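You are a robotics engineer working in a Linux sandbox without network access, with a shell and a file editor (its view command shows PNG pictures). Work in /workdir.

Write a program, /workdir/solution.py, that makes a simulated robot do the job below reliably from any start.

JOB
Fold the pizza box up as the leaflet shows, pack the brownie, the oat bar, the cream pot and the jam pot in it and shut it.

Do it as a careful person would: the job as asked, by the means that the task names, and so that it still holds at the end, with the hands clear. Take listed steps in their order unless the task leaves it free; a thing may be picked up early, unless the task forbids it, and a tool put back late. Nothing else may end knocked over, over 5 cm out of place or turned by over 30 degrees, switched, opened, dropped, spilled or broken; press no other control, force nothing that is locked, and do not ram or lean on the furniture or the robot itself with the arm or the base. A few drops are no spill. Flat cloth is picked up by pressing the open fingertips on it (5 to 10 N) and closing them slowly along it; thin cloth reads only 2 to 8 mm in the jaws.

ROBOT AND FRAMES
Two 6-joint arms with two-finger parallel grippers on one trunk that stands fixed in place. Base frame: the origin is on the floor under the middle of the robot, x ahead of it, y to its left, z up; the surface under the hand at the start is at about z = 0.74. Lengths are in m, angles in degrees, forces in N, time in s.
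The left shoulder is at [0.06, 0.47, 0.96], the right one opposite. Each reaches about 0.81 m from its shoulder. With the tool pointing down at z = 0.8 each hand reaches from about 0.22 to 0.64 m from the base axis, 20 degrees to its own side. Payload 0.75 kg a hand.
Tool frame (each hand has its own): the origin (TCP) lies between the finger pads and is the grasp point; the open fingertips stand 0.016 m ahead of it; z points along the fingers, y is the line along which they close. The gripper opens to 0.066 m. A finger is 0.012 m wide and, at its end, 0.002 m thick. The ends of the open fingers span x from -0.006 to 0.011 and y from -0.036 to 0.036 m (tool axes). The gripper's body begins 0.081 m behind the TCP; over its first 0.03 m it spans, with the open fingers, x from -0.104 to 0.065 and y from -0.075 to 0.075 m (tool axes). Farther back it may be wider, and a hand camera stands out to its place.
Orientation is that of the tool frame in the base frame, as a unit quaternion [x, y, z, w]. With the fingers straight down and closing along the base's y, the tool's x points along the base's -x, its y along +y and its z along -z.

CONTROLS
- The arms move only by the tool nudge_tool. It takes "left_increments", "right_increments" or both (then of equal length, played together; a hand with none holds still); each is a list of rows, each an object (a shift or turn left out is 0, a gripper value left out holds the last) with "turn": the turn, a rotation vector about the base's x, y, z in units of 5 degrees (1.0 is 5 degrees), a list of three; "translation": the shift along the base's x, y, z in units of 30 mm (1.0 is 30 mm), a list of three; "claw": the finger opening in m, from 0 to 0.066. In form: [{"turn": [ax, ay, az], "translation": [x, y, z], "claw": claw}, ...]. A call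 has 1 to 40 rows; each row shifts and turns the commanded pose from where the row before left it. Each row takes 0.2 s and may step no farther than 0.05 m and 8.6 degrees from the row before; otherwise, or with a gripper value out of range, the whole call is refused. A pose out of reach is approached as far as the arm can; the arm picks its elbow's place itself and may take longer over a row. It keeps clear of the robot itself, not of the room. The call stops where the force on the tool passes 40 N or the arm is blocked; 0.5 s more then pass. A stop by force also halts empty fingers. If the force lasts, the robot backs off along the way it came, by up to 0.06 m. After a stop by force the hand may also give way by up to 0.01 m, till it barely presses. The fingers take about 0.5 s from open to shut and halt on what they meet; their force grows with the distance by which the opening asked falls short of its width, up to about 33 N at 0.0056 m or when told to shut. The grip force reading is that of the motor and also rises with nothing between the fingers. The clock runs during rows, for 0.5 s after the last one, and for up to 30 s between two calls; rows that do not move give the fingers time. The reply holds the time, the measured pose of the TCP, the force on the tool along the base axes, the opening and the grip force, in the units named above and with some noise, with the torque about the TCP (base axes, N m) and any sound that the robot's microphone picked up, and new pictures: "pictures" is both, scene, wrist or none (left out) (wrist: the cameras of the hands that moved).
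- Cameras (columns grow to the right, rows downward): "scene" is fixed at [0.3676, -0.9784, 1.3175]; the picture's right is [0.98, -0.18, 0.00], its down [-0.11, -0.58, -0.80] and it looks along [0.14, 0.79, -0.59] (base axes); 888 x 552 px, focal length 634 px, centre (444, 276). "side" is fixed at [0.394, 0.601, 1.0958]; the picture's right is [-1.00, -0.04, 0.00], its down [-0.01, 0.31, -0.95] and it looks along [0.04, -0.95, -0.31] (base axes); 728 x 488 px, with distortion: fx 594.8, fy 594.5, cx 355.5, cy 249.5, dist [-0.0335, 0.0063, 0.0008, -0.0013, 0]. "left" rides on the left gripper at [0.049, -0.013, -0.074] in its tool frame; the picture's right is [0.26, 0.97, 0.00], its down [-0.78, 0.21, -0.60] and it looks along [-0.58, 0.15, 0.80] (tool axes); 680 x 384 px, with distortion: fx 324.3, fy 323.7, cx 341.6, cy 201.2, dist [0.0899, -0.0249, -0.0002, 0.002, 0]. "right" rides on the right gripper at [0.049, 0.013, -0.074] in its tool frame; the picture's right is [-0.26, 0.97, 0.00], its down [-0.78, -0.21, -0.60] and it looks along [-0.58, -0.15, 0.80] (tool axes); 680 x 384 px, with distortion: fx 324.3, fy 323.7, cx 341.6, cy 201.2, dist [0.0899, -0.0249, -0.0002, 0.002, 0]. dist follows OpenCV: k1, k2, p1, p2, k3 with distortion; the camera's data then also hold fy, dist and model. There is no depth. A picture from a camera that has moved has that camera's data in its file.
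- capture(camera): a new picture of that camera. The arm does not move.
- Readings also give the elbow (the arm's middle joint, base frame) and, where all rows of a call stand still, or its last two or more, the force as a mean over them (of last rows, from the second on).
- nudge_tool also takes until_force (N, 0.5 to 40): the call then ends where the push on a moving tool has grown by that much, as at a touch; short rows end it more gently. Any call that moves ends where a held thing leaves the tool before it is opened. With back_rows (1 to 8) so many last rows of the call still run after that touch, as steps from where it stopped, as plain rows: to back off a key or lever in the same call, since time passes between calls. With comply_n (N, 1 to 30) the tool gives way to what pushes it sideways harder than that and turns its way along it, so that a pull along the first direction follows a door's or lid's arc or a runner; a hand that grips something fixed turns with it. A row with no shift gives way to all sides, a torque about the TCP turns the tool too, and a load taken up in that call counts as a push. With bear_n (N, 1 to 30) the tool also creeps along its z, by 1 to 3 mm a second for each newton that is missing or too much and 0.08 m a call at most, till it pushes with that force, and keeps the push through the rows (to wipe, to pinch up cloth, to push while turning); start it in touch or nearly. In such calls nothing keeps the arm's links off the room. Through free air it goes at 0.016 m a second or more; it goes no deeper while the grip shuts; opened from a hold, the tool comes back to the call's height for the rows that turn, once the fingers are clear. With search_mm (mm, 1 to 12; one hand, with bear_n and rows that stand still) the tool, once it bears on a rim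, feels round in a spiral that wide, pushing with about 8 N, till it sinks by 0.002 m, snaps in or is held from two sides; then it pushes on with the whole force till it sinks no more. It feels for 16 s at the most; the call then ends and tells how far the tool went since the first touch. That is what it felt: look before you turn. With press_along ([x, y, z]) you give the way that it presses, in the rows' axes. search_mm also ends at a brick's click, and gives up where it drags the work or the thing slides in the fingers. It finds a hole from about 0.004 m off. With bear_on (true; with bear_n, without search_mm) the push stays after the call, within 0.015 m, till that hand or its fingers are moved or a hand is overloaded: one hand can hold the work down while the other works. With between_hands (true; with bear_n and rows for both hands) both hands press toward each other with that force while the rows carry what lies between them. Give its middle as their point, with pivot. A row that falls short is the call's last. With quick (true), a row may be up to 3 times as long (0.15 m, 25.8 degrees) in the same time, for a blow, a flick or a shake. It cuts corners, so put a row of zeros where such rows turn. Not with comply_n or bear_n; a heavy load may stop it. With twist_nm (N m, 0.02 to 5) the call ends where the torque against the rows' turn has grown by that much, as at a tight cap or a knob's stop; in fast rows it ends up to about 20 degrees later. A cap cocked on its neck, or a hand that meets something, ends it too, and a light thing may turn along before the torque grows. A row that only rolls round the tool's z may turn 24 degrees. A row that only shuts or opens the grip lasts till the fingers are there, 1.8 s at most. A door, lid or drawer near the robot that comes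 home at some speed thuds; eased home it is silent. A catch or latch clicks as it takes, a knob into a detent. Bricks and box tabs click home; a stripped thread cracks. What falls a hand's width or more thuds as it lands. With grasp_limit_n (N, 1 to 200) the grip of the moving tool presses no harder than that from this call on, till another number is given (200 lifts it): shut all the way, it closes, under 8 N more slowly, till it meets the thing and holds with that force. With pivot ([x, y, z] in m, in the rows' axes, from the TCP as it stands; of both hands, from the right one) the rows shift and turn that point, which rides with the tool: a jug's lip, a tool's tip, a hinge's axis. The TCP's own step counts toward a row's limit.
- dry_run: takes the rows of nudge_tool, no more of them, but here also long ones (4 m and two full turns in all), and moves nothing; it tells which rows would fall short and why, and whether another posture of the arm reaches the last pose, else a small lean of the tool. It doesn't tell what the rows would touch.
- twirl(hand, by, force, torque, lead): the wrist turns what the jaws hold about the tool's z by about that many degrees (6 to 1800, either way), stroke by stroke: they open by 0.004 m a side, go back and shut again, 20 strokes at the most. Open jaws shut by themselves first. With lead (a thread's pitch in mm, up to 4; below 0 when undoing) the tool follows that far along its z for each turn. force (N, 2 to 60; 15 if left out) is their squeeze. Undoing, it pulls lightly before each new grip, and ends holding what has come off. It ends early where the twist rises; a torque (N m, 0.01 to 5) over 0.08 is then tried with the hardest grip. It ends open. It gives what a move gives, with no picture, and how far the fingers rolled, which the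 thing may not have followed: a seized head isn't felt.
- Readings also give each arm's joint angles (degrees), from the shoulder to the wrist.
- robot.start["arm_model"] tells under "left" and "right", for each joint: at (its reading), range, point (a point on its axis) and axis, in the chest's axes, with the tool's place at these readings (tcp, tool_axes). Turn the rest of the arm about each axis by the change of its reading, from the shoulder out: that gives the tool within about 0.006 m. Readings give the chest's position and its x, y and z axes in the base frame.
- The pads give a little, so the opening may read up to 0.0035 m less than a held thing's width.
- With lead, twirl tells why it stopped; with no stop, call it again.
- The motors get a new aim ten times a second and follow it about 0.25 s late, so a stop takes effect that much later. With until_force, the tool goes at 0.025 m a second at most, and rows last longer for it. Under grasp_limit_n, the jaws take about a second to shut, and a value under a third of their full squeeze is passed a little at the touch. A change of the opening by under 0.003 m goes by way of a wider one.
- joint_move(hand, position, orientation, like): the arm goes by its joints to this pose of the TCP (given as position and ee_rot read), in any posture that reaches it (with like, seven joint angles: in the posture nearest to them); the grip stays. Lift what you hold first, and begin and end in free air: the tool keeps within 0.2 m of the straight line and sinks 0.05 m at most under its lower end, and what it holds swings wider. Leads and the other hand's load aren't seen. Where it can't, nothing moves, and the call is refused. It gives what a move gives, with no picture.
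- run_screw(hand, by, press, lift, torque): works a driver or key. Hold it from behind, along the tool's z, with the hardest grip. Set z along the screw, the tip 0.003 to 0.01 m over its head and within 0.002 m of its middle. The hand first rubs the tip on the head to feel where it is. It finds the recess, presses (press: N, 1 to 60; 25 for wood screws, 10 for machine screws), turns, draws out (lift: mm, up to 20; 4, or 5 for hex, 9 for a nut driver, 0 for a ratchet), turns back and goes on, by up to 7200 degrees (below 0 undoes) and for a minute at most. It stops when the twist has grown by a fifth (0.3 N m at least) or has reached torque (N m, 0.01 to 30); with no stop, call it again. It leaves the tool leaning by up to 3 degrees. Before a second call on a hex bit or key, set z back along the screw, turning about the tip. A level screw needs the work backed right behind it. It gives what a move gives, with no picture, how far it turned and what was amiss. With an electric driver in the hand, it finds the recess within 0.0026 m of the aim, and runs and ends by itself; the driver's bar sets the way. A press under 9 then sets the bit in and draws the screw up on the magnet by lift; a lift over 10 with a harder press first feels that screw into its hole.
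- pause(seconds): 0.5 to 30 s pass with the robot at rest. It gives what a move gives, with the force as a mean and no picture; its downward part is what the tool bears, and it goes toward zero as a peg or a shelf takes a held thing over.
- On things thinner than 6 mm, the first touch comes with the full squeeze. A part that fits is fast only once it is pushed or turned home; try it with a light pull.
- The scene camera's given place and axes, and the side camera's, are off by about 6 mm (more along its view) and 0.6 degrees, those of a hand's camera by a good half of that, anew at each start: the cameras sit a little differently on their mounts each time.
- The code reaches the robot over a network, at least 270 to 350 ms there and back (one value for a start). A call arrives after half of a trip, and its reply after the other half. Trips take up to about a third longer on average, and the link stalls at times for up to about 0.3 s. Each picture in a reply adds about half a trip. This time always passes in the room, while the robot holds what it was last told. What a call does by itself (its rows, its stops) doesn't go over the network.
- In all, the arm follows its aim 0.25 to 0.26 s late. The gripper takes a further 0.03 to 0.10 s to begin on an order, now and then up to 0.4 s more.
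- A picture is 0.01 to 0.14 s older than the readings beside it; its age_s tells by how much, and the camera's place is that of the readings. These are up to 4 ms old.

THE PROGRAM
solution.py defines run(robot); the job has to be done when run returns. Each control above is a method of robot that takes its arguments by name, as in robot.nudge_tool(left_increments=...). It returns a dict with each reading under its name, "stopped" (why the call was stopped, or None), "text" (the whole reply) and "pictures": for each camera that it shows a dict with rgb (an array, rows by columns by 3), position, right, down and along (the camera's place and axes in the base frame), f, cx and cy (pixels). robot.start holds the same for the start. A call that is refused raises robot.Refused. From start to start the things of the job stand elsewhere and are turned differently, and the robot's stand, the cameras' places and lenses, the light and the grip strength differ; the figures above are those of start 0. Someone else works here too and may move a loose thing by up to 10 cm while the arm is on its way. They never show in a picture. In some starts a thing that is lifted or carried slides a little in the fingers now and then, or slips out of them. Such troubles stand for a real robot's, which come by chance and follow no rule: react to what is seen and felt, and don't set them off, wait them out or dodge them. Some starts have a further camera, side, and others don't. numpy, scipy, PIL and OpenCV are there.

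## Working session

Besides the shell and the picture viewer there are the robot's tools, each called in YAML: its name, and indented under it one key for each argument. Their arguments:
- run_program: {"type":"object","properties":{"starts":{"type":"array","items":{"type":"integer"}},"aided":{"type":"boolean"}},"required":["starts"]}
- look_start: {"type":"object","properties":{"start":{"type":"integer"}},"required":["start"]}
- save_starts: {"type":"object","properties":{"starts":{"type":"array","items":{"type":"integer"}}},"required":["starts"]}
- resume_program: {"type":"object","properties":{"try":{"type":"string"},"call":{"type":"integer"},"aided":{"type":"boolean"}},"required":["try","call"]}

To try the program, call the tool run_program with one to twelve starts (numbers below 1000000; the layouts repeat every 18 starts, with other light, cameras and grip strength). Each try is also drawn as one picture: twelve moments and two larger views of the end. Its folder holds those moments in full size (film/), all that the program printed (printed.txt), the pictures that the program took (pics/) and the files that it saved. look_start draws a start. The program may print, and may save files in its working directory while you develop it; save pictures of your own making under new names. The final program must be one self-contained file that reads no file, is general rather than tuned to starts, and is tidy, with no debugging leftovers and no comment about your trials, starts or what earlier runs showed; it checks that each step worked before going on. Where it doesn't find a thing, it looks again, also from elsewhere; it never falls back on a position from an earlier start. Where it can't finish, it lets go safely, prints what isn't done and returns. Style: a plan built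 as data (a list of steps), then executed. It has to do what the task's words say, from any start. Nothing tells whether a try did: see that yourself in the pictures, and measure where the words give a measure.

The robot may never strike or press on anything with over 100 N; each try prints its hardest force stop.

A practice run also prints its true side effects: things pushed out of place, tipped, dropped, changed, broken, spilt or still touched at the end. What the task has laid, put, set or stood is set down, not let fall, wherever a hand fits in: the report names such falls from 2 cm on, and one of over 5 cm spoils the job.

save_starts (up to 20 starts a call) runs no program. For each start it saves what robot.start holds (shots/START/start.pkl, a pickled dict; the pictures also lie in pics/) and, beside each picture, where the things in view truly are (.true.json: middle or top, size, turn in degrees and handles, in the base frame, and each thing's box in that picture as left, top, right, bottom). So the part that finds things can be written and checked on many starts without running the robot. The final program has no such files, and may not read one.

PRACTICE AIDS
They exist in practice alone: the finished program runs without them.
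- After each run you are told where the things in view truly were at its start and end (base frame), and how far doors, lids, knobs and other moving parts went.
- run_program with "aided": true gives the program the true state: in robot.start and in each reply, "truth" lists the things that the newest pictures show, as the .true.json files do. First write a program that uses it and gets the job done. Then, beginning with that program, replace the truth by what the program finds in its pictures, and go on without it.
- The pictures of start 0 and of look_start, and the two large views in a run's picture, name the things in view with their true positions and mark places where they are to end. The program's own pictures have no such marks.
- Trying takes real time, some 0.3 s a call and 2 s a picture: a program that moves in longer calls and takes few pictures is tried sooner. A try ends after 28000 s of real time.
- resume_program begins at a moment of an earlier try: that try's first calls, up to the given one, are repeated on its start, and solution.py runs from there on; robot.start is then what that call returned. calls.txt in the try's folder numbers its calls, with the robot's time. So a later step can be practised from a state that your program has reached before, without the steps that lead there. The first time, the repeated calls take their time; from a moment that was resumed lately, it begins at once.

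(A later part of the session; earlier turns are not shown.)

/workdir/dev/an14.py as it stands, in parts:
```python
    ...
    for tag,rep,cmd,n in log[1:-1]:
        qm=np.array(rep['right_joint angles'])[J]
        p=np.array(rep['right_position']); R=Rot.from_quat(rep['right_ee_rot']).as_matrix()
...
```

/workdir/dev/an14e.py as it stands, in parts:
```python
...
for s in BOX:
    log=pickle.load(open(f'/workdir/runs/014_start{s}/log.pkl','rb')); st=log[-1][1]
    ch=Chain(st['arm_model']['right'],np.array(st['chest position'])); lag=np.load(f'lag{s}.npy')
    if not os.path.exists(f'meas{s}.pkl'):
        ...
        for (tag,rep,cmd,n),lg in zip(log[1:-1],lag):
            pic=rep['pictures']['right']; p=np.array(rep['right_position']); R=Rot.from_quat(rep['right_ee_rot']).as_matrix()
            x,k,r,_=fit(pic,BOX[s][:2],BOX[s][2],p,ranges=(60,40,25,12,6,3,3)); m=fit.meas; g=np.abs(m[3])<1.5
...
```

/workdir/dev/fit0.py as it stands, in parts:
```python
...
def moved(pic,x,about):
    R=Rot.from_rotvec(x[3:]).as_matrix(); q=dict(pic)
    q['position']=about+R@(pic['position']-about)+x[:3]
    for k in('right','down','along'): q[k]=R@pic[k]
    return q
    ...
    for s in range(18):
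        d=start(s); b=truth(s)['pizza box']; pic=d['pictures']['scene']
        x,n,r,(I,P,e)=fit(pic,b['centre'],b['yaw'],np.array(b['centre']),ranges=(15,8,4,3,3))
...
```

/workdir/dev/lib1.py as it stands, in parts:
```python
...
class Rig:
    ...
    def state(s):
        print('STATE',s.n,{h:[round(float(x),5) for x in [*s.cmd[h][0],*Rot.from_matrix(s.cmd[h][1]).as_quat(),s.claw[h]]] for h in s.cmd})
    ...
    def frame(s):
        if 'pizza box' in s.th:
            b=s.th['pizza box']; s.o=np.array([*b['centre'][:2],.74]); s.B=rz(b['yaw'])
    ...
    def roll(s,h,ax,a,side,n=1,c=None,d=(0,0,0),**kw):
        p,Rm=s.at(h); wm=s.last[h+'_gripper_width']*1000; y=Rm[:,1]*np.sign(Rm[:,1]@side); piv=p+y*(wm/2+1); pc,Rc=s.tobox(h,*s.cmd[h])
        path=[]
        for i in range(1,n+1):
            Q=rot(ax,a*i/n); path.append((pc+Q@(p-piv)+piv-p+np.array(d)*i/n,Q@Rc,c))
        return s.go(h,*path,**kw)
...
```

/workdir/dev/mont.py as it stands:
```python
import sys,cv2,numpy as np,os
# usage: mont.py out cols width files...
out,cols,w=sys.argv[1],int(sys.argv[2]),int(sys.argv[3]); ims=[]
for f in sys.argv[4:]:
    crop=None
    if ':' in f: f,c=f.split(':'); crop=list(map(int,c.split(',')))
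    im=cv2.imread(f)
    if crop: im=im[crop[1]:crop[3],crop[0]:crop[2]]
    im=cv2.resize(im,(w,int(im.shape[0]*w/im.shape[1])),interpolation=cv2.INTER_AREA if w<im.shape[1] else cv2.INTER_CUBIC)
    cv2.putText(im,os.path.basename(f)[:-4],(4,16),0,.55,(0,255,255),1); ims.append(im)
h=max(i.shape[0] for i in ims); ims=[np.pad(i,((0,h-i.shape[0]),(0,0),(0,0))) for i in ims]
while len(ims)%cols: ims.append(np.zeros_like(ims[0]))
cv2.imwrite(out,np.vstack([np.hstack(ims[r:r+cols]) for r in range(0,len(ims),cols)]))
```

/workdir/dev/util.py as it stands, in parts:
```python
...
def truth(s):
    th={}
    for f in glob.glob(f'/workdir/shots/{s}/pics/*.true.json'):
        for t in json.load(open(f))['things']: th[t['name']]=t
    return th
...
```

```bash
mkdir -p /workdir/dev/src; cd /workdir/dev/src; cat > m0_geom.py <<'EOF'
"""Fold a pizza box blank, pack four snacks in it and shut it.

Lengths are in mm and angles in degrees. The box frame lies on the table under the middle of
the box's floor: x toward its right side, y toward its lid, z up.
"""
import cv2
import numpy as np
from scipy.ndimage import map_coordinates
from scipy.spatial.transform import Rotation

X, Y, Z = np.eye(3)
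TIP = 16.0
OPEN = 66.0


class Trouble(Exception):
    """A step could not be finished."""


def vec(*values):
    return np.array(values, float)


def unit(v):
    return v / np.linalg.norm(v, axis=-1, keepdims=True)


def turn(axis, angle):
    return cv2.Rodrigues(np.radians(angle) * np.asarray(axis, float))[0]


def rotvec(R):
    return Rotation.from_matrix(R).as_rotvec(degrees=True)


def wrap(angle):
    return (angle + 180) % 360 - 180


class Pose:
    """A rigid placement; pose @ pose chains two, pose(points) carries points."""

    def __init__(self, p=(0, 0, 0), R=np.eye(3)):
        self.p, self.R = np.array(p, float), R

    def __matmul__(self, other):
        return Pose(self(other.p), self.R @ other.R)

    def __call__(self, points):
        return np.asarray(points, float) @ self.R.T + self.p

    def __add__(self, shift):
        return Pose(self.p + shift, self.R)

    def inv(self):
        return Pose(-self.p @ self.R, self.R.T)

    def toward(self, other, share):
        return Pose(self.p + share * (other.p - self.p), turn(rotvec(other.R @ self.R.T), share) @ self.R)


def swing(point, axis, angle):
    """The turn about a line."""
    R = turn(axis, angle)
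    return Pose(point - R @ point, R)


class Chain:
    """An arm's six joints, from the shoulder to the middle between the fingertips."""
    JOINTS = [0, 1, 3, 4, 5, 6]

    def __init__(self, model, chest):
        self.zero = np.array(model['at'])[self.JOINTS]
        self.range = np.array(model['range'])[self.JOINTS]
        self.points = chest(1000 * np.array(model['point'])[self.JOINTS])
        self.axes = unit(np.array(model['axis'])[self.JOINTS]) @ chest.R.T
        tool = Pose(1000 * np.array(model['tcp']), Rotation.from_matrix(np.array(model['tool_axes']).T).as_matrix())
        self.tool = chest @ tool @ Pose(TIP * Z)

    def forward(self, q):
        """The fingertips' pose and each joint's axis and point."""
        R, p, axes, points = np.eye(3), np.zeros(3), np.empty((6, 3)), np.empty((6, 3))
        for i in range(6):
            axes[i], points[i] = R @ self.axes[i], R @ self.points[i] + p
            R = R @ turn(self.axes[i], q[i] - self.zero[i])
            p = points[i] - R @ self.points[i]
        return Pose(p, R) @ self.tool, axes, points

    def inverse(self, pose, q):
        """The joint angles near q for a pose, and how far they miss it."""
        for _ in range(40):
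            now, axes, points = self.forward(q)
            miss = np.r_[pose.p - now.p, 200 * np.radians(rotvec(pose.R @ now.R.T))]
            if np.linalg.norm(miss) < 0.02:
                break
            J = np.vstack([np.cross(axes, now.p - points).T, 200 * axes.T])
            step = np.degrees(J.T @ np.linalg.solve(J @ J.T + 10 * np.eye(6), miss))
            q = np.clip(q + step * min(1, 20 / np.abs(step).max()), *self.range.T)
        return q, np.linalg.norm(miss)

    def weight(self, q):
        """Roughly the torque that the arm's own weight puts on each joint, in N m."""
        pose, axes, points = self.forward(q)
        masses = [(0.9, pose(vec(15, 0, -136)), 6), (0.7, (points[2] + points[4]) / 2, 3), (1.2, (points[1] + points[2]) / 2, 2)]
        return sum(-0.00981 * kg * np.cross(axes, at - points)[:, 2] * (np.arange(6) < n) for kg, at, n in masses)


EOF
cat > m1_card.py <<'EOF'
CARD = 3.0


class Panel:
    """A convex piece of the blank, as it lies flat, with the crease that joins it to its parent."""

    def __init__(self, parent, crease, out, outline):
        self.parent, self.out = parent, vec(*out, 0)
        self.crease, self.axis = vec(*crease, CARD / 2), np.cross(self.out, Z)
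        self.outline = np.array(outline, float)
        along = np.roll(self.outline, -1, 0) - self.outline
        normals = unit(along[:, ::-1] * [1, -1])
        self.normals = normals * np.sign((self.outline[0] - self.outline.mean(0)) @ normals[0])
        self.planes = np.vstack([Z, -Z, np.c_[self.normals, np.zeros(len(normals))]])
        self.limits = np.r_[CARD, 0, (self.normals * self.outline).sum(1)]

    def covers(self, points):
        return (points[:, :2] @ self.normals.T <= self.limits[2:]).all(1)


def strip(y0, half0, y1, half1, x=0):
    return [(x - half0, y0), (x + half0, y0), (x + half1, y1), (x - half1, y1)]


def blank():
    panels = {
        'floor': Panel(None, (0, 0), (0, 1), strip(-91.5, 86.5, 91.5, 86.5)),
        'front wall': Panel('floor', (0, -91.5), (0, -1), strip(-91.5, 88, -134.6, 88)),
        'wall top': Panel('front wall', (0, -134.6), (0, -1), strip(-134.6, 83.5, -141.6, 83.5)),
        'inner wall': Panel('wall top', (0, -141.6), (0, -1), strip(-141.6, 83.5, -182, 81.3)),
        'back wall': Panel('floor', (0, 91.5), (0, 1), strip(91.5, 87, 135.2, 87)),
        'lid': Panel('back wall', (0, 135.2), (0, 1), strip(135.2, 81.5, 308.6, 81.5)),
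        'lid flap': Panel('lid', (0, 308.6), (0, 1), strip(308.6, 79, 341.4, 65.5))}
    for side, s in (('right', 1), ('left', -1)):
        for name, parent, crease, out, outline in [
                ('side', 'floor', (86.5, 0), (1, 0), [(86.5, -88), (129.8, -88), (129.8, 88), (86.5, 88)]),
                ('front ear', side + ' side', (0, -88), (0, -1), [(90, -88), (90, -143.8), (118, -143.8), (128, -123), (128, -88)]),
                ('back ear', side + ' side', (0, 88), (0, 1), [(90, 88), (90, 137.7), (118, 137.7), (128, 118), (128, 88)]),
                ('lid wing', 'lid', (81.5, 0), (1, 0), [(81.5, 140), (95, 146), (107, 159), (117.3, 178), (117.3, 287), (81.5, 302)]),
                ('tab', 'inner wall', (0, -182), (0, -1), strip(-182, 16, -185.2, 16, 48))]:
            panels[f'{side} {name}'] = Panel(parent, np.multiply(crease, [s, 1]), np.multiply(out, [s, 1]), np.multiply(outline, [s, 1]))
    return panels


PANELS = blank()
NAMES = list(PANELS)
SLOTS = [Panel(None, (0, 0), (0, 1), strip(-86.8, 18, -82.4, 18, x)) for x in (-47.8, 47.8)]


def folded(angles):
    """Each panel's pose in the box frame."""
    poses = {'floor': Pose()}
    for name, panel in list(PANELS.items())[1:]:
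        poses[name] = poses[panel.parent] @ swing(panel.crease, panel.axis, angles[name])
    return poses


def hangs_on(name, ancestor):
    return name is not None and (name == ancestor or hangs_on(PANELS[name].parent, ancestor))


def rim_points(panel, spacing):
    points, normals = [], []
    for a, b, normal in zip(panel.outline, np.roll(panel.outline, -1, 0), panel.normals):
        length = np.linalg.norm(b - a)
        if length > 8:
            for share in np.linspace(2.5 / length, 1 - 2.5 / length, max(2, round(length / spacing))):
                points.append([*(a + share * (b - a)), CARD])
                normals.append([*normal, 0])
    return np.reshape(points, (-1, 3)), np.reshape(normals, (-1, 3))


def cut_edges():
    """Points on the cut edges of both faces, in the flat blank: panel, place, direction, and whether in a slot."""
    parts = []
    for name, panel in [*PANELS.items(), *(('floor', slot) for slot in SLOTS)]:
        points, normals = rim_points(panel, 5)
        slot = panel in SLOTS
        free = slot | ~np.any([other.covers(points + 0.5 * normals) for other in PANELS.values()], 0)
        for face in (points, points - CARD * Z)[:1 if slot else 2]:
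            parts.append((np.full(free.sum(), NAMES.index(name)), face[free], np.cross(Z, normals[free]), np.full(free.sum(), slot)))
    return [np.concatenate(column) for column in zip(*parts)]


EDGE_PANEL, EDGE_POINT, EDGE_ALONG, EDGE_IN_SLOT = cut_edges()
OWNERS = np.array([[hangs_on(name, ancestor) for ancestor in NAMES] for name in NAMES])


def cast(poses, origin, rays):
    """For rays in the box frame: whether they first meet a white face, and how far away."""
    depth, white = np.full(len(rays), np.inf), np.zeros(len(rays), bool)
    for name, panel in PANELS.items():
        start, ways = poses[name].inv()(origin), rays @ poses[name].R
        rate = ways @ panel.planes.T + 1e-12
        reach = (panel.limits - panel.planes @ start) / rate
        entries = np.where(rate < 0, reach, -np.inf)
        enter = entries.max(1)
        hit = (enter > 0) & (enter < np.where(rate > 0, reach, np.inf).min(1)) & (enter < depth)
        face = entries[hit].argmax(1) < 2
        if name == 'floor':
            face &= ~np.any([slot.covers(start + enter[hit, None] * ways[hit]) for slot in SLOTS], 0)
        depth[hit], white[hit] = enter[hit], face
    return white, depth


EOF
cat > m2_sight.py <<'EOF'
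class Picture:
    """A camera's picture, with the lens and the place that the robot reports for it."""

    def __init__(self, camera, data, joints=None):
        self.camera, self.rgb, self.joints = camera, np.asarray(data['rgb']), joints
        self.focal = vec(data['f'], data.get('fy', data['f']))
        self.centre = vec(data['cx'], data['cy'])
        self.dist = np.array(data.get('dist', np.zeros(5)), float)
        axes = Rotation.from_matrix(np.array([data['right'], data['down'], data['along']]).T).as_matrix()
        self.reported = Pose(1000 * np.array(data['position']), axes)
        self.size = vec(*self.rgb.shape[1::-1])
        self.blue = cv2.GaussianBlur(self.rgb[:, :, 2].astype(np.float32), (0, 0), 0.7)
        self.bright = np.percentile(self.blue, 97)
        self.clear = np.ones(self.blue.shape, np.uint8)
        self.gaps = None

    def project(self, points):
        """Pixels of points given in the camera's axes."""
        xy = np.clip(points[..., :2] / np.maximum(points[..., 2:], 1), -1.5, 1.5)
        k1, k2, p1, p2, k3 = self.dist
        r = (xy * xy).sum(-1, keepdims=True)
        skew = 2 * xy * (xy @ [p2, p1])[..., None] + r * [p2, p1]
        return (xy * (1 + r * (k1 + r * (k2 + r * k3))) + skew) * self.focal + self.centre

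    def rays(self, pixels):
        xy = (pixels - self.centre) / self.focal
        for _ in range(5):
            rays = np.concatenate([xy, np.ones_like(xy[..., :1])], -1)
            xy = xy + (pixels - self.project(rays * 10)) / self.focal
        return unit(np.concatenate([xy, np.ones_like(xy[..., :1])], -1))

    def shows(self, pixels):
        inside = ((pixels > 5) & (pixels < self.size - 6)).all(-1)
        u, v = np.moveaxis(np.clip(pixels, 0, self.size - 1).astype(int), -1, 0)
        return inside & (self.clear[v, u] > 0)

    def gap(self, pixels, normals, most):
        """How far each pixel is from a white-to-dark edge that faces the way of its normal, as a share of most."""
        if self.gaps is None:
            level = np.log(self.blue + 0.08 * self.bright)
            gx, gy = (cv2.Sobel(level, cv2.CV_32F, *d) / 8 for d in ((1, 0), (0, 1)))
            ridge = cv2.Canny((gx * 2000).astype(np.int16), (gy * 2000).astype(np.int16), 130, 200, L2gradient=True) > 0
            ridge &= (cv2.dilate(self.blue, np.ones((5, 5))) > 0.42 * self.bright) & (self.clear > 0)
            facing = np.degrees(np.arctan2(-gy, -gx))
            self.gaps = np.array([cv2.distanceTransform(np.uint8(~(ridge & (np.abs(wrap(facing - 22.5 * k)) < 28))), cv2.DIST_L2, 3) for k in range(16)])
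        k = np.round(np.degrees(np.arctan2(normals[..., 1], normals[..., 0])) / 22.5).astype(int) % 16
        u, v = np.moveaxis(np.clip(pixels + 0.5, 0, self.size - 1).astype(int), -1, 0)
        return np.where(self.shows(pixels), np.minimum(self.gaps[k, v, u] / most, 1), 0.7)

    def edges(self, pixels, normals, reach):
        """The offset along each normal to a white-to-dark edge; whether there is one; whether the spot is lit."""
        steps = np.arange(-reach - 2, reach + 2.1, 0.5)
        line = pixels[:, None] + steps[None, :, None] * normals[:, None]
        value = map_coordinates(self.blue, [line[..., 1], line[..., 0]], order=1, mode='nearest')
        before, after = value[:, :-8], value[:, 8:]
        slope = value[:, 3:-5] - value[:, 5:-3]
        good = (np.minimum(after, value[:, 6:-2]) < 0.72 * before) & (before > 0.35 * self.bright)
        k = (slope * good * (1 - 0.3 * np.abs(steps[4:-4]) / reach)).argmax(1)
        rows = np.arange(len(k))
        found = good[rows, k] & (k > 0) & (k < slope.shape[1] - 1)
        k = np.clip(k, 1, slope.shape[1] - 2)
        a, b, c = (slope[rows, k + i] for i in (-1, 0, 1))
        offset = steps[k + 4] + 0.5 * np.clip(0.5 * (a - c) / np.minimum(a - 2 * b + c, -1e-6), -1, 1)
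        return offset, found, value.max(1) > 0.35 * self.bright


def finger_edges():
    """Points on the outline of the open fingertips as a hand's camera sees them, in the fingertips' frame."""
    points, dark, along = [], [], []
    for s in (1, -1):
        high, low = vec(5.6, 34.7 * s, 0), vec(-4.9, 34.7 * s, 0)
        for a, b, inward in [(high, low, -Z), (low, low + vec(-3.4, s, -12), X), (high + vec(0, 1.2 * s, 0), high + vec(1, 8 * s, -12), -X)]:
            for share in np.linspace(0.2, 0.8, 6):
                points.append(a + share * (b - a))
                along.append(unit(b - a))
                dark.append(inward)
    return np.array(points), np.array(along), np.array(dark)


FINGER_POINT, FINGER_ALONG, FINGER_DARK = finger_edges()
FINGER_HULL = np.array([(7.5, 33, 2), (-6.5, 33, 2), (7.5, 38, 2), (21, 37, -65), (-27, 37, -65), (15, 78, -65), (-27, 78, -65)])


class Sight:
    """What the pictures tell, as one Kalman filter: the box's place and fold angles, and the errors of the
    arms' readings and of the cameras' mounts. Each picture's card edges are matched with a model of the blank."""

    def __init__(self, chains):
        self.chains, self.index, spread = chains, {}, []
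        parts = [('box', [150, 150, 4, 30]), ('folds', [0.01] * len(NAMES)), ('scene', [8] * 3 + [0.7] * 3), ('shake', [0.3] * 3 + [0.08] * 3)]
        for hand in chains:
            parts += [(hand, [2.5] * 3 + [0.3] * 3), (hand + ' joints', [0.8, 0.8, 1, 2, 2, 3.5]), (hand + ' sag', [0.001, 0.05, 0.05, 0.2, 0.2, 0.001])]
        for name, sigmas in parts:
            self.index[name] = np.arange(len(spread), len(spread) + len(sigmas))
            spread += sigmas
        self.x, self.P = np.zeros(len(spread)), np.diag(np.square(spread))
        self.x[self.index['box']] = 430, -220, 740, 180
        for hand in chains:
            self.x[self.index[hand + ' sag']] = 0, 0.08, 0.05, 0.1, 0.1, 0

    def __getitem__(self, name):
        return self.x[self.index[name]]

    def fold_index(self, name):
        return self.index['folds'][NAMES.index(name)]

    @property
    def box(self):
        return Pose(self['box'][:3], turn(Z, self['box'][3]))

    @property
    def angles(self):
        return dict(zip(NAMES, self['folds']))

    def bend(self, hand, q):
        """How far the true joint angles lie from their readings."""
        return self[hand + ' joints'] + self[hand + ' sag'] * self.chains[hand].weight(q)

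    def doubt(self, shift=0.0, spin=0.0, folds=None):
        """Allow for the box having moved, and for creases having changed by about so much: {panel: (angle, spread)}."""
        i = self.index['box']
        self.P[i, i] += np.square([shift, shift, 0, spin])
        for name, (angle, spread) in (folds or {}).items():
            i = self.fold_index(name)
            self.P[i, :] = self.P[:, i] = 0
            self.x[i], self.P[i, i] = angle, spread ** 2

    def mount(self, picture):
        """A hand camera's pose in the fingertips' frame."""
        given = self.chains[picture.camera].forward(picture.joints)[0].inv() @ picture.reported
        return given @ Pose(self[picture.camera][:3], turn(self[picture.camera][3:], 1))

    def eye(self, picture):
        if picture.joints is None:
            pose = picture.reported @ Pose(self['scene'][:3], turn(self['scene'][3:], 1))
        else:
            q = picture.joints + self.bend(picture.camera, picture.joints)
            pose = self.chains[picture.camera].forward(q)[0] @ self.mount(picture)
        return pose @ Pose(self['shake'][:3], turn(self['shake'][3:], 1))

    def mask_fingers(self, picture):
        if picture.joints is not None:
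            for s in (1, -1):
                pixels = picture.project(self.mount(picture).inv()(FINGER_HULL * [1, s, 1]))
                cv2.fillConvexPoly(picture.clear, cv2.convexHull(pixels.astype(np.int32)), 0)

    def outline(self, picture, among=None):
        """The model's white-to-dark edges in a picture: their numbers, places in the box frame, pixels and normals."""
        poses, eye = folded(self.angles), self.box.inv() @ self.eye(picture)
        n = np.arange(len(EDGE_PANEL)) if among is None else np.flatnonzero(among[EDGE_PANEL])
        R, p = (np.array([getattr(poses[name], part) for name in NAMES])[EDGE_PANEL[n]] for part in 'Rp')
        points = np.einsum('nij,nj->ni', R, EDGE_POINT[n]) + p
        local = eye.inv()(points)
        pixels = picture.project(local)
        run = picture.project(eye.inv()(points + np.einsum('nij,nj->ni', R, EDGE_ALONG[n]))) - pixels
        keep = picture.shows(pixels) & (local[:, 2] > 20) & (np.linalg.norm(run, axis=1) > 0.25 * picture.focal[0] / local[:, 2])
        n, points, pixels, normals = n[keep], points[keep], pixels[keep], unit(run[keep])[:, ::-1] * [1, -1]
        probes = pixels[:, None] + vec(-1.7, -0.5, 0.5, 1.7)[:, None] * normals[:, None]
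        white, depth = (a.reshape(-1, 4) for a in cast(poses, eye.p, picture.rays(probes.reshape(-1, 2)) @ eye.R.T))
        own = np.abs(depth[:, 1:3].min(1) - np.linalg.norm(points - eye.p, axis=1)) < 5
        keep = own & (white[:, 0] == white[:, 1]) & (white[:, 1] != white[:, 2]) & (white[:, 2] == white[:, 3])
        return n[keep], points[keep], pixels[keep], (normals * np.where(white[:, :1], 1, -1))[keep]

    def slopes(self, picture, n, points):
        """How the pixels of these model points move with each entry of the state."""
        box, eye, poses = self.box, self.eye(picture), folded(self.angles)
        world, degree = box(points), np.radians(1)
        moves = np.zeros((len(points), len(self.x), 3))
        i = self.index['box']
        moves[:, i[:3]] = np.eye(3)
        moves[:, i[3]] = degree * np.cross(Z, world - box.p)
        for k, name in enumerate(NAMES[1:], 1):
            hinge = box @ poses[name]
            moves[:, self.fold_index(name)] = degree * OWNERS[EDGE_PANEL[n], k, None] * np.cross(hinge.R @ PANELS[name].axis, world - hinge(PANELS[name].crease))
        if picture.joints is not None:
            hand = picture.camera
            _, axes, joints = self.chains[hand].forward(picture.joints + self.bend(hand, picture.joints))
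            moves[:, self.index[hand + ' joints']] = -degree * np.cross(axes, world[:, None] - joints)
            moves[:, self.index[hand + ' sag']] = moves[:, self.index[hand + ' joints']] * self.chains[hand].weight(picture.joints)[:, None]
        return self.lens_slopes(picture, eye.inv()(world), moves @ eye.R, (picture.camera, 'shake'))

    def lens_slopes(self, picture, local, moves, mounts):
        for name in mounts:
            moves[:, self.index[name][:3]] = -np.eye(3)
            moves[:, self.index[name][3:]] = -np.radians(1) * np.cross(np.eye(3), local[:, None])
        lens = np.stack([picture.project(local + 0.5 * d) - picture.project(local - 0.5 * d) for d in np.eye(3)], 1)
        return moves @ lens

    def correct(self, prior, slopes, offsets, weights):
        """One step of the iterated update; returns the covariance that goes with it."""
        info = np.linalg.inv(self.P) + slopes.T @ (weights[:, None] * slopes)
        self.x = prior + np.linalg.solve(info, slopes.T @ (weights * (offsets + slopes @ (self.x - prior))))
        return np.linalg.inv(info)

    def see_fingers(self, picture):
        """Place a hand's camera on its hand by where it shows the open fingertips."""
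        prior = self.x.copy()
        for reach in (20, 12, 6, 3, 2):
            back = self.mount(picture).inv()
            pixels = picture.project(back(FINGER_POINT))
            normals = unit(picture.project(back(FINGER_POINT + FINGER_ALONG)) - pixels)[:, ::-1] * [1, -1]
            normals *= np.sign(((picture.project(back(FINGER_POINT + FINGER_DARK)) - pixels) * normals).sum(1))[:, None]
            offsets, found, _ = picture.edges(pixels, normals, reach)
            slopes = self.lens_slopes(picture, back(FINGER_POINT), np.zeros((len(pixels), len(self.x), 3)), (picture.camera,))
            after = self.correct(prior, np.einsum('ndk,nk->nd', slopes, normals), offsets, 0.3 * found / (1 + (3 * offsets / reach) ** 2))
        if found.mean() < 0.75 or np.median(np.abs(offsets)) > 0.8:
            self.x = prior
            return False
        self.P = after
        return True

    def search(self, picture, prior):
        """Move the state to where the model's edges lie best on the picture's, within what is in doubt."""
        n, points, pixels, normals = self.outline(picture)
        if len(n) < 12:
            return
        some = np.linspace(0, len(n) - 1, min(len(n), 160)).astype(int)
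        pixels, normals, root = pixels[some], normals[some], np.linalg.cholesky(self.P)
        slopes = np.einsum('ndk,de->nke', self.slopes(picture, n[some], points[some]), root)
        _, strength, modes = np.linalg.svd(slopes.reshape(-1, len(root)), full_matrices=False)
        strength /= np.sqrt(len(some))
        modes = modes[strength > 1]
        if not len(modes):
            return
        slopes, random = slopes @ modes.T, np.random.default_rng(len(n))
        here = modes @ np.linalg.solve(root, self.x - prior)
        best = np.zeros((1, len(modes)))
        for spread in np.geomspace(1.3 * strength[0], 1, 7):
            trials = best[random.integers(len(best), size=900)] + random.normal(size=(900, len(modes))) * np.minimum(1, spread / strength[:len(modes)])
            trials = np.vstack([best, trials])
            cost = picture.gap(pixels + np.einsum('nke,te->tnk', slopes, trials), normals, 3 + 0.6 * spread).mean(1)
            best = trials[np.argsort(cost + 0.004 * ((trials + here) ** 2).sum(1))[:20]]
        self.x = self.x + root @ modes.T @ best[0]

    def update(self, picture, least=0.55):
        """Take in a picture. False, with nothing changed, if the model does not fit it."""
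        i = self.index['shake']
        self.P[i, :] = self.P[:, i] = 0
        self.x[i], self.P[i, i] = 0, np.square([0.3] * 3 + [0.08] * 3)
        prior = self.x.copy()
        self.mask_fingers(picture)
        self.search(picture, prior)
        for reach in (8, 5, 3, 2.5, 2.5):
            n, points, pixels, normals = self.outline(picture)
            if len(n) < 12:
                self.x = prior
                return False
            offsets, found, lit = picture.edges(pixels, normals, reach)
            slopes = np.einsum('ndk,nk->nd', self.slopes(picture, n, points), normals)
            after = self.correct(prior, slopes, offsets, 0.2 * found / (1 + (3 * offsets / reach) ** 2))
        near = found & (np.abs(offsets) < 1.5)
        self.match = near.sum() / max(lit.sum(), 1), near.sum()
        if self.match[0] < least or near.sum() < 12:
            self.x = prior
            return False
        self.P = after
        return True

    def find_box(self, picture, span, spin):
        """Look for the box, folded as it is, anywhere within span and spin of where it was thought to be."""
        _, points, pixels, normals = self.outline(picture)
        some = np.linspace(0, len(points) - 1, 100).astype(int)
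        back, origin, places = self.eye(picture).inv(), self['box'], []
        shifts = np.mgrid[-span:span + 1:10, -span:span + 1:10, 0:1].reshape(3, -1).T + origin[:3]
        for change in np.arange(-spin, spin + 1, 3):
            trial = picture.project(back(shifts[:, None] + points[some] @ turn(Z, origin[3] + change).T))
            cost = picture.gap(trial, normals[some] @ turn(Z, change)[:2, :2], 12).mean(1)
            places.append((cost.min(), *shifts[cost.argmin()], origin[3] + change))
        x, P, i = self.x, self.P, self.index['box'][[0, 1, 3]]
        for _, *place in sorted(places)[:4]:
            self.x, self.P = x.copy(), P.copy()
            self.x[self.index['box']] = place
            self.P[i, :] = self.P[:, i] = 0
            self.P[i, i] = np.square([12, 12, 3])
            if self.update(picture):
                return True
        self.x, self.P = x, P
        return False


EOF
cd ..; cat > tv.py <<'EOF'
import pickle,json,glob,time,sys
for f in ('m0_geom','m1_card','m2_sight'): exec(open(f'/workdir/dev/src/{f}.py').read())
np.set_printoptions(precision=2, suppress=True, linewidth=200)
def chains(st):
    chest=Pose(1000*np.array(st['chest position']),np.array(st['chest axes']).T)
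    return {h:Chain(st['arm_model'][h],chest) for h in('right','left')}
def joints(ch,rep,h):
    pose=Pose(1000*np.array(rep[h+'_position']),Rotation.from_quat(rep[h+'_ee_rot']).as_matrix())@Pose(TIP*Z)
    return ch[h].inverse(pose,np.array(rep[h+'_joint angles'])[Chain.JOINTS])[0]
def picture(ch,rep,cam): return Picture(cam,rep['pictures'][cam],joints(ch,rep,cam) if cam in ch else None)
def draw(S,pic,name,k=1):
    im=(255*(pic.rgb[:,:,::-1]/255.)**.8).astype(np.uint8); im[pic.clear==0]//=2
    im=cv2.resize(im,None,fx=k,fy=k,interpolation=cv2.INTER_CUBIC)
    n,p,px,nr=S.outline(pic)
    if len(n):
      off,f,lit=pic.edges(px,nr,2.5)
      for u,o,ff in zip(px,off,f): cv2.circle(im,tuple(((u+.5)*k*8-4).astype(int)),10,(0,200,0) if ff and abs(o)<1.5 else (0,0,255),-1,cv2.LINE_AA,3)
    cv2.imwrite(name,im)
def truth(s):
    th={}
    for f in glob.glob(f'/workdir/shots/{s}/pics/*.true.json'):
        for t in json.load(open(f))['things']: th[t['name']]=t
    return th
EOF
cat > t1.py <<'EOF'
from tv import *
for s in range(18):
    st=pickle.load(open(f'/workdir/shots/{s}/start.pkl','rb')); ch=chains(st); S=Sight(ch); t=time.time()
    pic=picture(ch,st,'scene'); ok=S.find_box(pic,170,48); b=truth(s)['pizza box']
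    print(s,ok,S['box']-[*np.array(b['centre'][:2])*1000,740,b['yaw']%360],np.array(S.match),round(time.time()-t,2))
EOF
python t1.py
```

```text
0 True [ 7.24 -2.12  0.22  0.32] [  0.97 443.  ] 1.34
1 True [ 2.88 -4.46 -1.15 -0.56] [  0.98 448.  ] 1.09
2 True [-10.03  -7.11  -1.     0.39] [  0.98 577.  ] 1.15
3 True [ 2.98 -9.23  0.43  0.24] [  0.98 466.  ] 1.14
4 True [ 0.69  6.51 -1.13 -0.23] [  0.98 412.  ] 1.16
5 True [ 1.35  8.57 -0.88 -0.87] [  0.93 533.  ] 1.18
6 True [ 10.74 -17.68   0.97  -1.21] [  0.98 346.  ] 1.16
7 True [ 3.99  4.43 -2.48 -0.51] [  0.99 446.  ] 1.17
8 True [ 6.5  -6.87 -0.33 -0.48] [  1. 351.] 1.16
9 True [-4.54  5.43  0.78  0.35] [  0.98 395.  ] 1.16
10 True [15.17 -3.59 -1.31 -0.08] [  1. 393.] 1.13
11 True [-9.6   4.71 -0.93  0.54] [  0.98 495.  ] 1.15
12 True [ 2.26  5.19 -0.59 -0.33] [  0.99 418.  ] 1.15
13 True [ -2.01 -11.42  -0.06   0.56] [  0.99 378.  ] 1.16
14 True [-3.9   6.79  0.27  0.38] [  0.94 415.  ] 1.17
15 True [ 8.5  -1.18  0.17 -0.12] [  0.99 492.  ] 1.21
16 True [ -0.36 -10.46  -0.85  -0.44] [  0.98 580.  ] 1.17
17 True [-0.02 -5.03 -1.36  0.58] [  0.98 483.  ] 1.15
```

```bash
cd /workdir/dev; cat > t2.py <<'EOF'
from tv import *
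from collections import defaultdict
acc=defaultdict(list)
for s in (0,7,13):
    log=pickle.load(open(f'/workdir/runs/014_start{s}/log.pkl','rb')); st=log[-1][1]
    ch=chains(st); S=Sight(ch); S.find_box(picture(ch,st,'scene'),170,48)
    print('fingers',S.see_fingers(picture(ch,st,'right')),S['right'],S.see_fingers(picture(ch,st,'left')),S['left'])
    t=time.time();print('first',S.update(picture(ch,st,'right')),S.match,time.time()-t); hist=[]; ms=[]
    Q=[joints(ch,e[1],'right') for e in log[1:-1]]
    def tips(): return [S.box.inv()@ch['right'].forward(q+S.bend('right',q))[0] for q in Q]
    for k,e in enumerate(log[1:-1]):
        pic=picture(ch,e[1],'right')
        if k==1: print(S.see_fingers(pic),S['right'])
        ok=S.update(pic); ms.append(S.match[0] if ok else -1); hist.append(tips())
        if s==0 and k in(1,3,12,16): draw(S,pic,f'/tmp/g{k:02d}.png',2)
        if k>5 and ok:
            n,p,px,nr=S.outline(pic); off,f,lit=pic.edges(px,nr,4)
            out=np.cross(EDGE_ALONG[n],Z); back=(S.box.inv()@S.eye(pic)).inv(); sc=((pic.project(back(p+out))-px)*nr).sum(1)
            for i in np.flatnonzero(f): acc[n[i]].append(off[i]/sc[i])
    print(s,np.array(ms)); print('box',S['box'],'joints',S['right joints'],'cam',S['right'],'sag',S['right sag'])
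    for k in(0,1,2,3,5,8,15): 
        d=np.array([np.r_[a.p-b.p,rotvec(a.R@b.R.T)] for a,b in zip(hist[k],hist[-1])]); print(k,np.sqrt((d**2).mean(0)))
last=None
for n in sorted(acc):
    if EDGE_POINT[n][2]<1 or len(acc[n])<3: continue
    key=(EDGE_PANEL[n],tuple(EDGE_ALONG[n].round(2)),np.sign(EDGE_POINT[n][0]) if EDGE_IN_SLOT[n] else 0)
    if key!=last: print('\n',NAMES[key[0]],EDGE_POINT[n][:2],np.cross(EDGE_ALONG[n],Z)[:2].round(1),end=': '); last=key; c=0
    c+=1
    if c<7 or c%5==0: print('%.1f'%np.median(acc[n]),end=' ')
EOF
python t2.py; python mont.py a.png 2 900 /tmp/g??.png
```

```text
fingers True [ 0.72  0.37 -0.35  0.    0.01  0.02] True [-1.87  5.53 -7.69 -0.1  -0.   -0.06]
first True (np.float64(0.9796747967479674), np.int64(241)) 0.2794616222381592
False [ 0.77 -0.15 -0.28 -0.29 -0.02  0.01]
0 [0.92 0.92 0.98 0.99 0.99 0.98 0.84 0.96 0.89 0.96 0.96 0.9  0.97 0.98 0.97 0.93 0.92 0.93 0.99 0.96 0.99 0.99 0.98 0.9  0.76 0.99 0.89 0.99 0.97 0.95 0.99 0.95 0.99 0.87 0.9  0.96]
box [ 456.41 -246.04  745.83  169.63] joints [-0.   -2.32  1.7   1.91 -0.84 -0.57] cam [ 0.79 -0.66  0.44 -0.09 -0.22 -0.15] sag [ 0.    0.12  0.01 -0.27 -0.42  0.  ]
0 [3.05 1.25 2.14 0.44 0.37 0.17]
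1 [2.15 0.89 1.4  0.29 0.25 0.09]
2 [2.22 0.88 1.51 0.31 0.26 0.1 ]
3 [0.56 0.89 1.16 0.09 0.1  0.06]
5 [0.54 1.01 1.25 0.09 0.08 0.04]
8 [0.32 0.51 0.83 0.09 0.06 0.03]
15 [0.15 0.28 0.3  0.02 0.03 0.02]
fingers True [-1.23  1.74 -9.12 -0.02 -0.06 -0.02] False [0. 0. 0. 0. 0. 0.]
first True (np.float64(0.9875389408099688), np.int64(317)) 0.3104538917541504
True [-1.83  1.42 -9.05 -0.2   0.18  0.1 ]
7 [ 0.92  0.93  0.95  0.96  0.85  0.99  0.73  0.98  0.96  1.    0.91  0.78  0.97  0.9   0.92  0.98  0.96  0.92  0.89  0.99  0.92  0.97  0.96  0.93 -1.    0.89  0.99  0.95  0.95  0.96  1.    0.99  0.97
  0.91  0.89  0.82]
box [ 516.31 -225.42  748.07  177.41] joints [ 0.04 -1.05 -0.13 -0.92 -2.13 -0.17] cam [-1.99  1.01 -8.45 -0.21  0.08 -0.2 ] sag [ 0.    0.05  0.05 -0.1  -0.44 -0.  ]
0 [1.83 1.41 2.8  0.41 0.25 0.31]
1 [0.93 0.59 2.48 0.26 0.15 0.21]
2 [0.77 0.89 1.31 0.09 0.16 0.28]
3 [0.69 1.76 1.35 0.12 0.2  0.33]
5 [0.47 1.08 0.61 0.16 0.09 0.22]
8 [0.41 0.85 0.44 0.12 0.08 0.18]
15 [0.31 0.31 0.27 0.05 0.04 0.11]
fingers True [ 2.27  1.09 -5.02  0.01  0.03  0.12] False [0. 0. 0. 0. 0. 0.]
first True (np.float64(0.9846153846153847), np.int64(448)) 0.32691383361816406
True [ 1.66  1.36 -5.17  0.11  0.32  0.26]
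13 [0.97 0.99 0.99 0.99 0.98 0.99 0.96 0.98 0.99 0.97 0.97 0.93 0.96 0.89 0.96 0.85 1.   0.95 0.99 0.87 0.67 0.99 0.78 0.91 0.93 0.89 0.89 0.93 0.88 0.97 0.99 0.79 0.99 0.86 0.88 1.  ]
box [ 425.67 -145.45  748.95  191.54] joints [-0.05 -2.03  1.05  0.93  0.6  -4.94] cam [ 1.38  0.7  -5.03  0.22  0.2   0.04] sag [ 0.    0.12 -0.07 -0.45 -0.55  0.  ]
0 [1.53 2.23 0.55 0.25 0.18 0.19]
1 [1.02 1.2  0.59 0.19 0.19 0.21]
2 [0.77 1.09 0.75 0.18 0.22 0.12]
3 [0.76 0.96 0.84 0.22 0.22 0.18]
5 [0.46 0.8  0.88 0.17 0.17 0.14]
8 [0.33 0.59 0.58 0.1  0.07 0.13]
15 [0.14 0.49 0.18 0.06 0.05 0.1 ]

 floor [ 86.5 -89. ] [ 1. -0.]: 0.9 1.0 
 floor [-86.5  89. ] [-1.  0.]: 0.4 0.1 
 front wall [ 88. -94.] [1. 0.]: -0.6 0.1 0.1 0.2 0.1 0.2 
 front wall [  85.5 -134.6] [-0. -1.]: 0.5 0.3 
 front wall [ -88.  -132.1] [-1.  0.]: -0.1 -0.1 -0.1 -0.1 -0.1 -0.0 
 inner wall [  83.36 -144.1 ] [ 1.  -0.1]: 0.2 0.3 0.1 -0.0 -0.0 -0.1 
 inner wall [  78.8 -182. ] [-0. -1.]: 0.4 0.4 0.4 1.5 0.4 0.2 0.2 0.2 0.1 
 inner wall [ -81.44 -179.5 ] [-1.  -0.1]: -0.4 -0.3 -0.2 -0.1 -0.1 -0.1 
 back wall [87. 94.] [ 1. -0.]: -0.3 -0.3 -0.2 -0.2 -0.1 -0.2 
 back wall [ 84.5 135.2] [0. 1.]: -0.2 0.0 
 back wall [-87.  132.7] [-1.  0.]: -0.2 -0.2 -0.1 -0.1 -0.1 -0.2 
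 lid [ 81.5 137.7] [ 1. -0.]: 1.3 1.5 
 lid [ 79.  308.6] [0. 1.]: -0.9 -0.9 
 lid [-81.5 306.1] [-1.  0.]: 1.0 0.9 
 lid flap [ 78.05 310.91] [0.9 0.4]: -1.7 -1.3 -0.9 -0.6 -0.2 0.0 
 lid flap [ 63.  341.4] [0. 1.]: 0.8 0.7 0.7 0.7 0.6 0.5 0.5 0.7 0.7 0.7 
 lid flap [-66.45 339.09] [-0.9  0.4]: 0.3 0.1 -0.2 -0.6 -0.9 -1.2 
 right side [ 89. -88.] [ 0. -1.]: 0.6 
 right side [129.8 -85.5] [ 1. -0.]: -0.0 -0.0 -0.0 0.0 0.0 -0.0 -0.0 0.0 0.0 -0.0 0.1 -0.0 
 right side [89. 88.] [0. 1.]: 0.7 
 right front ear [ 90.  -90.5] [-1.  0.]: 0.1 0.2 0.2 0.2 0.2 0.1 0.1 
 right front ear [  92.5 -143.8] [ 0. -1.]: 0.2 0.2 0.2 0.3 0.1 0.3 
 right front ear [ 119.08 -141.55] [ 0.9 -0.4]: -0.0 0.0 0.1 0.2 0.3 
 right front ear [ 128.  -120.5] [ 1. -0.]: -0.1 -0.1 -0.1 -0.1 -0.1 -0.1 
 right back ear [90.  90.5] [-1.  0.]: 0.1 0.2 0.1 0.1 0.1 0.2 0.1 
 right back ear [ 92.5 137.7] [-0.  1.]: 0.5 0.5 0.4 0.3 0.4 0.3 
 right back ear [119.13 135.47] [0.9 0.5]: 0.1 0.0 -0.0 -0.1 
 right back ear [128.  115.5] [1. 0.]: -0.0 -0.1 -0.1 -0.1 -0.2 -0.2 
 right lid wing [ 83.78 141.02] [ 0.4 -0.9]: 0.3 1.3 0.8 
 right lid wing [ 96.7  147.84] [ 0.7 -0.7]: 0.7 0.5 0.5 -0.2 
 right lid wing [108.19 161.2 ] [ 0.9 -0.5]: -0.4 -0.0 -0.2 -0.4 
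 right lid wing [117.3 180.5] [ 1. -0.]: -0.0 -0.0 0.0 0.1 0.0 0.0 -0.0 -0.0 0.0 
 right lid wing [114.99 287.97] [0.4 0.9]: 0.2 0.1 -0.0 -0.1 -0.1 -0.5 
 right tab [  61.5 -185.2] [-0. -1.]: 0.1 0.1 0.1 0.1 0.0 0.0 
 left side [-89. -88.] [-0. -1.]: 0.6 
 left side [-129.8  -85.5] [-1.  0.]: -0.4 -0.6 -0.3 -0.3 -0.3 -0.2 -0.1 -0.1 -0.0 -0.1 -0.0 -0.3 
 left side [-89.  88.] [-0.  1.]: 0.7 
 left front ear [-90.  -90.5] [1. 0.]: 0.5 0.3 0.0 -0.0 -0.0 -0.0 0.3 
 left front ear [ -92.5 -143.8] [-0. -1.]: -0.1 -0.0 -0.1 -0.1 -0.1 -0.1 
 left front ear [-119.08 -141.55] [-0.9 -0.4]: -0.3 -0.4 -0.2 -0.1 -0.2 
 left front ear [-128.  -120.5] [-1.  0.]: -0.5 -0.4 -0.4 -0.2 -0.7 -0.6 
 left back ear [-90.   90.5] [ 1. -0.]: 0.3 0.3 0.2 0.2 0.1 -0.0 0.2 
 left back ear [-92.5 137.7] [0. 1.]: 0.7 0.7 0.8 0.7 0.7 0.6 
 left back ear [-119.13  135.47] [-0.9  0.5]: 0.1 0.2 0.1 0.1 
 left back ear [-128.   115.5] [-1.  0.]: -0.0 -0.1 -0.1 -0.1 -0.2 -0.4 
 left lid wing [-83.78 141.02] [-0.4 -0.9]: 0.3 1.2 0.6 
 left lid wing [-96.7  147.84] [-0.7 -0.7]: 0.4 0.4 0.3 -0.3 
 left lid wing [-108.19  161.2 ] [-0.9 -0.5]: -0.6 -0.1 -0.3 -0.5 
 left lid wing [-117.3  180.5] [-1.  0.]: -0.1 0.0 -0.0 0.0 0.0 -0.0 0.0 0.1 0.1 
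 left lid wing [-114.99  287.97] [-0.4  0.9]: 0.1 0.1 -0.1 -0.2 -0.2 -0.4 
 left tab [ -61.5 -185.2] [ 0. -1.]: -0.2 -0.1 -0.1 -0.1 -0.2 -0.1 
 floor [-63.3 -86.8] [ 0. -1.]: 0.0 0.1 0.1 0.1 0.1 0.1 
 floor [-32.3 -82.4] [0. 1.]: 0.0 0.0 0.0 -0.0 0.0 0.1 
 floor [ 32.3 -86.8] [ 0. -1.]: 0.1 0.1 0.1 0.1 0.1 0.1 
 floor [ 63.3 -82.4] [0. 1.]: 0.0 0.1 0.0 0.0 0.0 0.0 
```

View /workdir/dev/a.png

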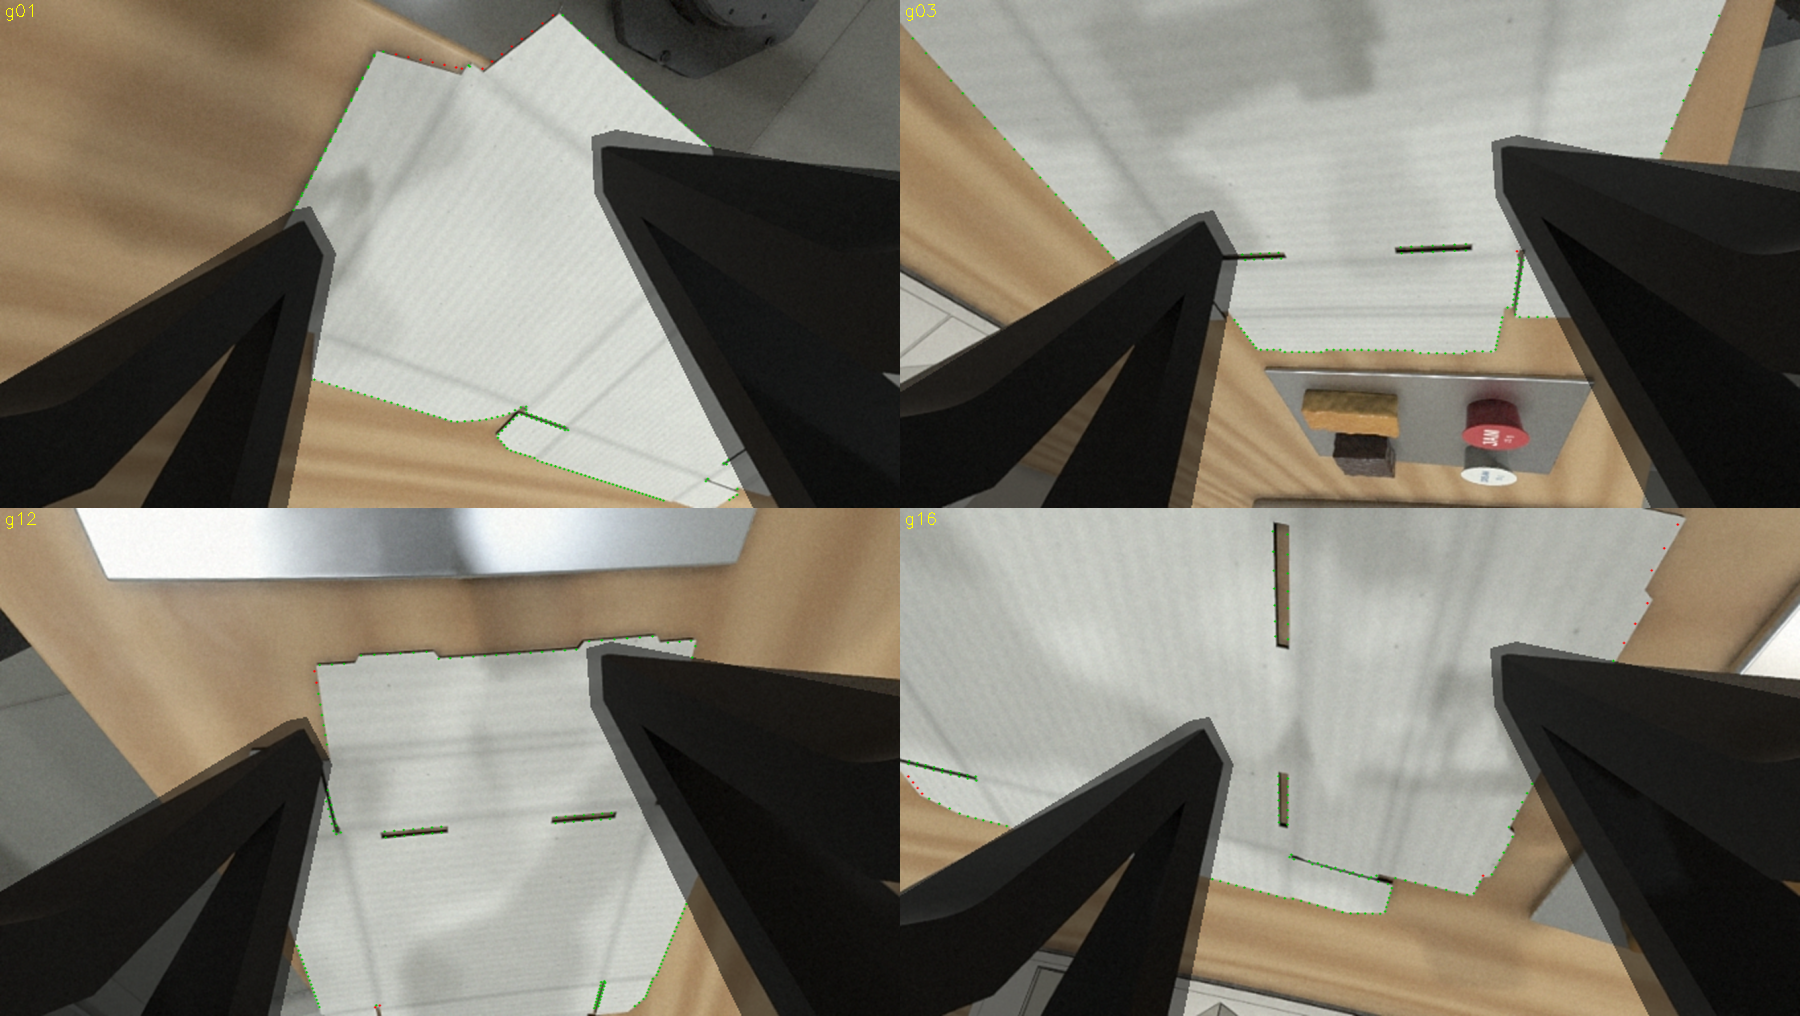

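```bash
cd /workdir/dev; python - <<'EOF'
import re
s=open('src/m1_card.py').read()
s=s.replace("strip(135.2, 81.5, 308.6, 81.5)","strip(135.2, 82.7, 308, 82.7)").replace("strip(308.6, 79, 341.4, 65.5)","strip(308, 77.3, 342, 66)")
s=s.replace("(90, 137.7), (118, 137.7)","(90, 138.2), (118, 138.2)").replace("[(81.5, 140), (95, 146), (107, 159), (117.3, 178), (117.3, 287), (81.5, 302)]","[(82.7, 139.5), (94.5, 144.4), (106.8, 159), (117.3, 178.6), (117.3, 287), (82.7, 301.2)]")
s=s.replace("-182, 81.3","-182.3, 81.2").replace("strip(-182, 16, -185.2, 16, 48)","strip(-182.3, 16.5, -185.2, 15, 48)")
open('src/m1_card.py','w').write(s)
s=open('src/m2_sight.py').read()
s=s.replace("(hand, [2.5] * 3 + [0.3] * 3), (hand + ' joints', [0.8, 0.8, 1, 2, 2, 3.5]), (hand + ' sag', [0.001, 0.05, 0.05, 0.2, 0.2, 0.001])]","(hand, [3, 3, 5, 0.3, 0.3, 0.3]), (hand + ' foot', [4, 4, 4]),\n                      (hand + ' joints', [0.8, 1, 1, 2, 2, 3.5]), (hand + ' sag', [0.001, 0.05, 0.05, 0.3, 0.3, 0.001])]")
s=s.replace("0, 0.08, 0.05, 0.1, 0.1, 0","0, 0.08, 0, -0.25, -0.35, 0").replace("[150, 150, 4, 30]","[150, 150, 2, 30]")
s=s.replace("""            q = picture.joints + self.bend(picture.camera, picture.joints)
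            pose = self.chains[picture.camera].forward(q)[0] @ self.mount(picture)""","""            pose = self.hand(picture.camera, picture.joints) @ self.mount(picture)""")
s=s.replace("""    def doubt(self""","""    def hand(self, hand, q):
        \"\"\"Where the fingertips truly are at these joint readings.\"\"\"
        return self.chains[hand].forward(q + self.bend(hand, q))[0] + self[hand + ' foot']

    def doubt(self""")
s=s.replace("""            moves[:, self.index[hand + ' joints']] = -deg""","""            moves[:, self.index[hand + ' foot']] = -np.eye(3)
            moves[:, self.index[hand + ' joints']] = -deg""")
open('src/m2_sight.py','w').write(s)
EOF
cat > t3.py <<'EOF'
from tv import *
from collections import defaultdict
A=[];piv=defaultdict(list)
for s in range(18):
    st=pickle.load(open(f'/workdir/shots/{s}/start.pkl','rb')); ch=chains(st); S=Sight(ch)
    for h in('right','left'):
        pic=picture(ch,st,h); g=S.mount(pic).p; ok=S.see_fingers(pic)
        if ok: A.append(np.r_[S[h]*[1 if h=='right' else -1,1,1,1,1,1],g])
        else: print('fail',s,h)
    t=truth(s); b=t['pizza box']
    ax=[v['axis'] for k,v in t.items() if k=='pizza box front wall' or k=='pizza box back wall']
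    B=turn(Z,b['yaw'])
    for k,v in t.items():
        if 'pivot' in v: piv[k].append((np.array(v['pivot'])-b['centre'])@B*1000)
A=np.array(A); print(len(A),A.mean(0),A.std(0))
for k,v in piv.items(): print(k,len(v),np.mean(v,0))
EOF
python t3.py
```

```text
fail 1 right
fail 4 left
fail 7 left
fail 9 left
fail 10 right
fail 10 left
fail 12 left
fail 13 left
fail 17 left
27 [  0.77   3.55  -5.75  -0.05  -0.01   0.01  48.54   2.12 -89.39] [ 1.44  2.48  3.82  0.04  0.03  0.07  0.64 12.72  0.64]
pizza box right side 18 [86.65 -0.02  0.  ]
pizza box right front ear 18 [108.85 -88.21   0.  ]
pizza box front wall 18 [ -0.06 -91.62   0.  ]
pizza box wall top 18 [  -0.11 -134.65    0.  ]
pizza box right back ear 14 [108.91  88.05   0.  ]
pizza box back wall 10 [-0.02 91.59  0.  ]
pizza box inner wall 18 [  -0.05 -141.62    0.  ]
pizza box left side 12 [-86.43  -0.15   0.  ]
pizza box left front ear 15 [-108.88  -88.29    0.  ]
pizza box right lid wing 1 [ 81.48 221.86   0.  ]
pizza box left back ear 4 [-108.75   87.92    0.  ]
```

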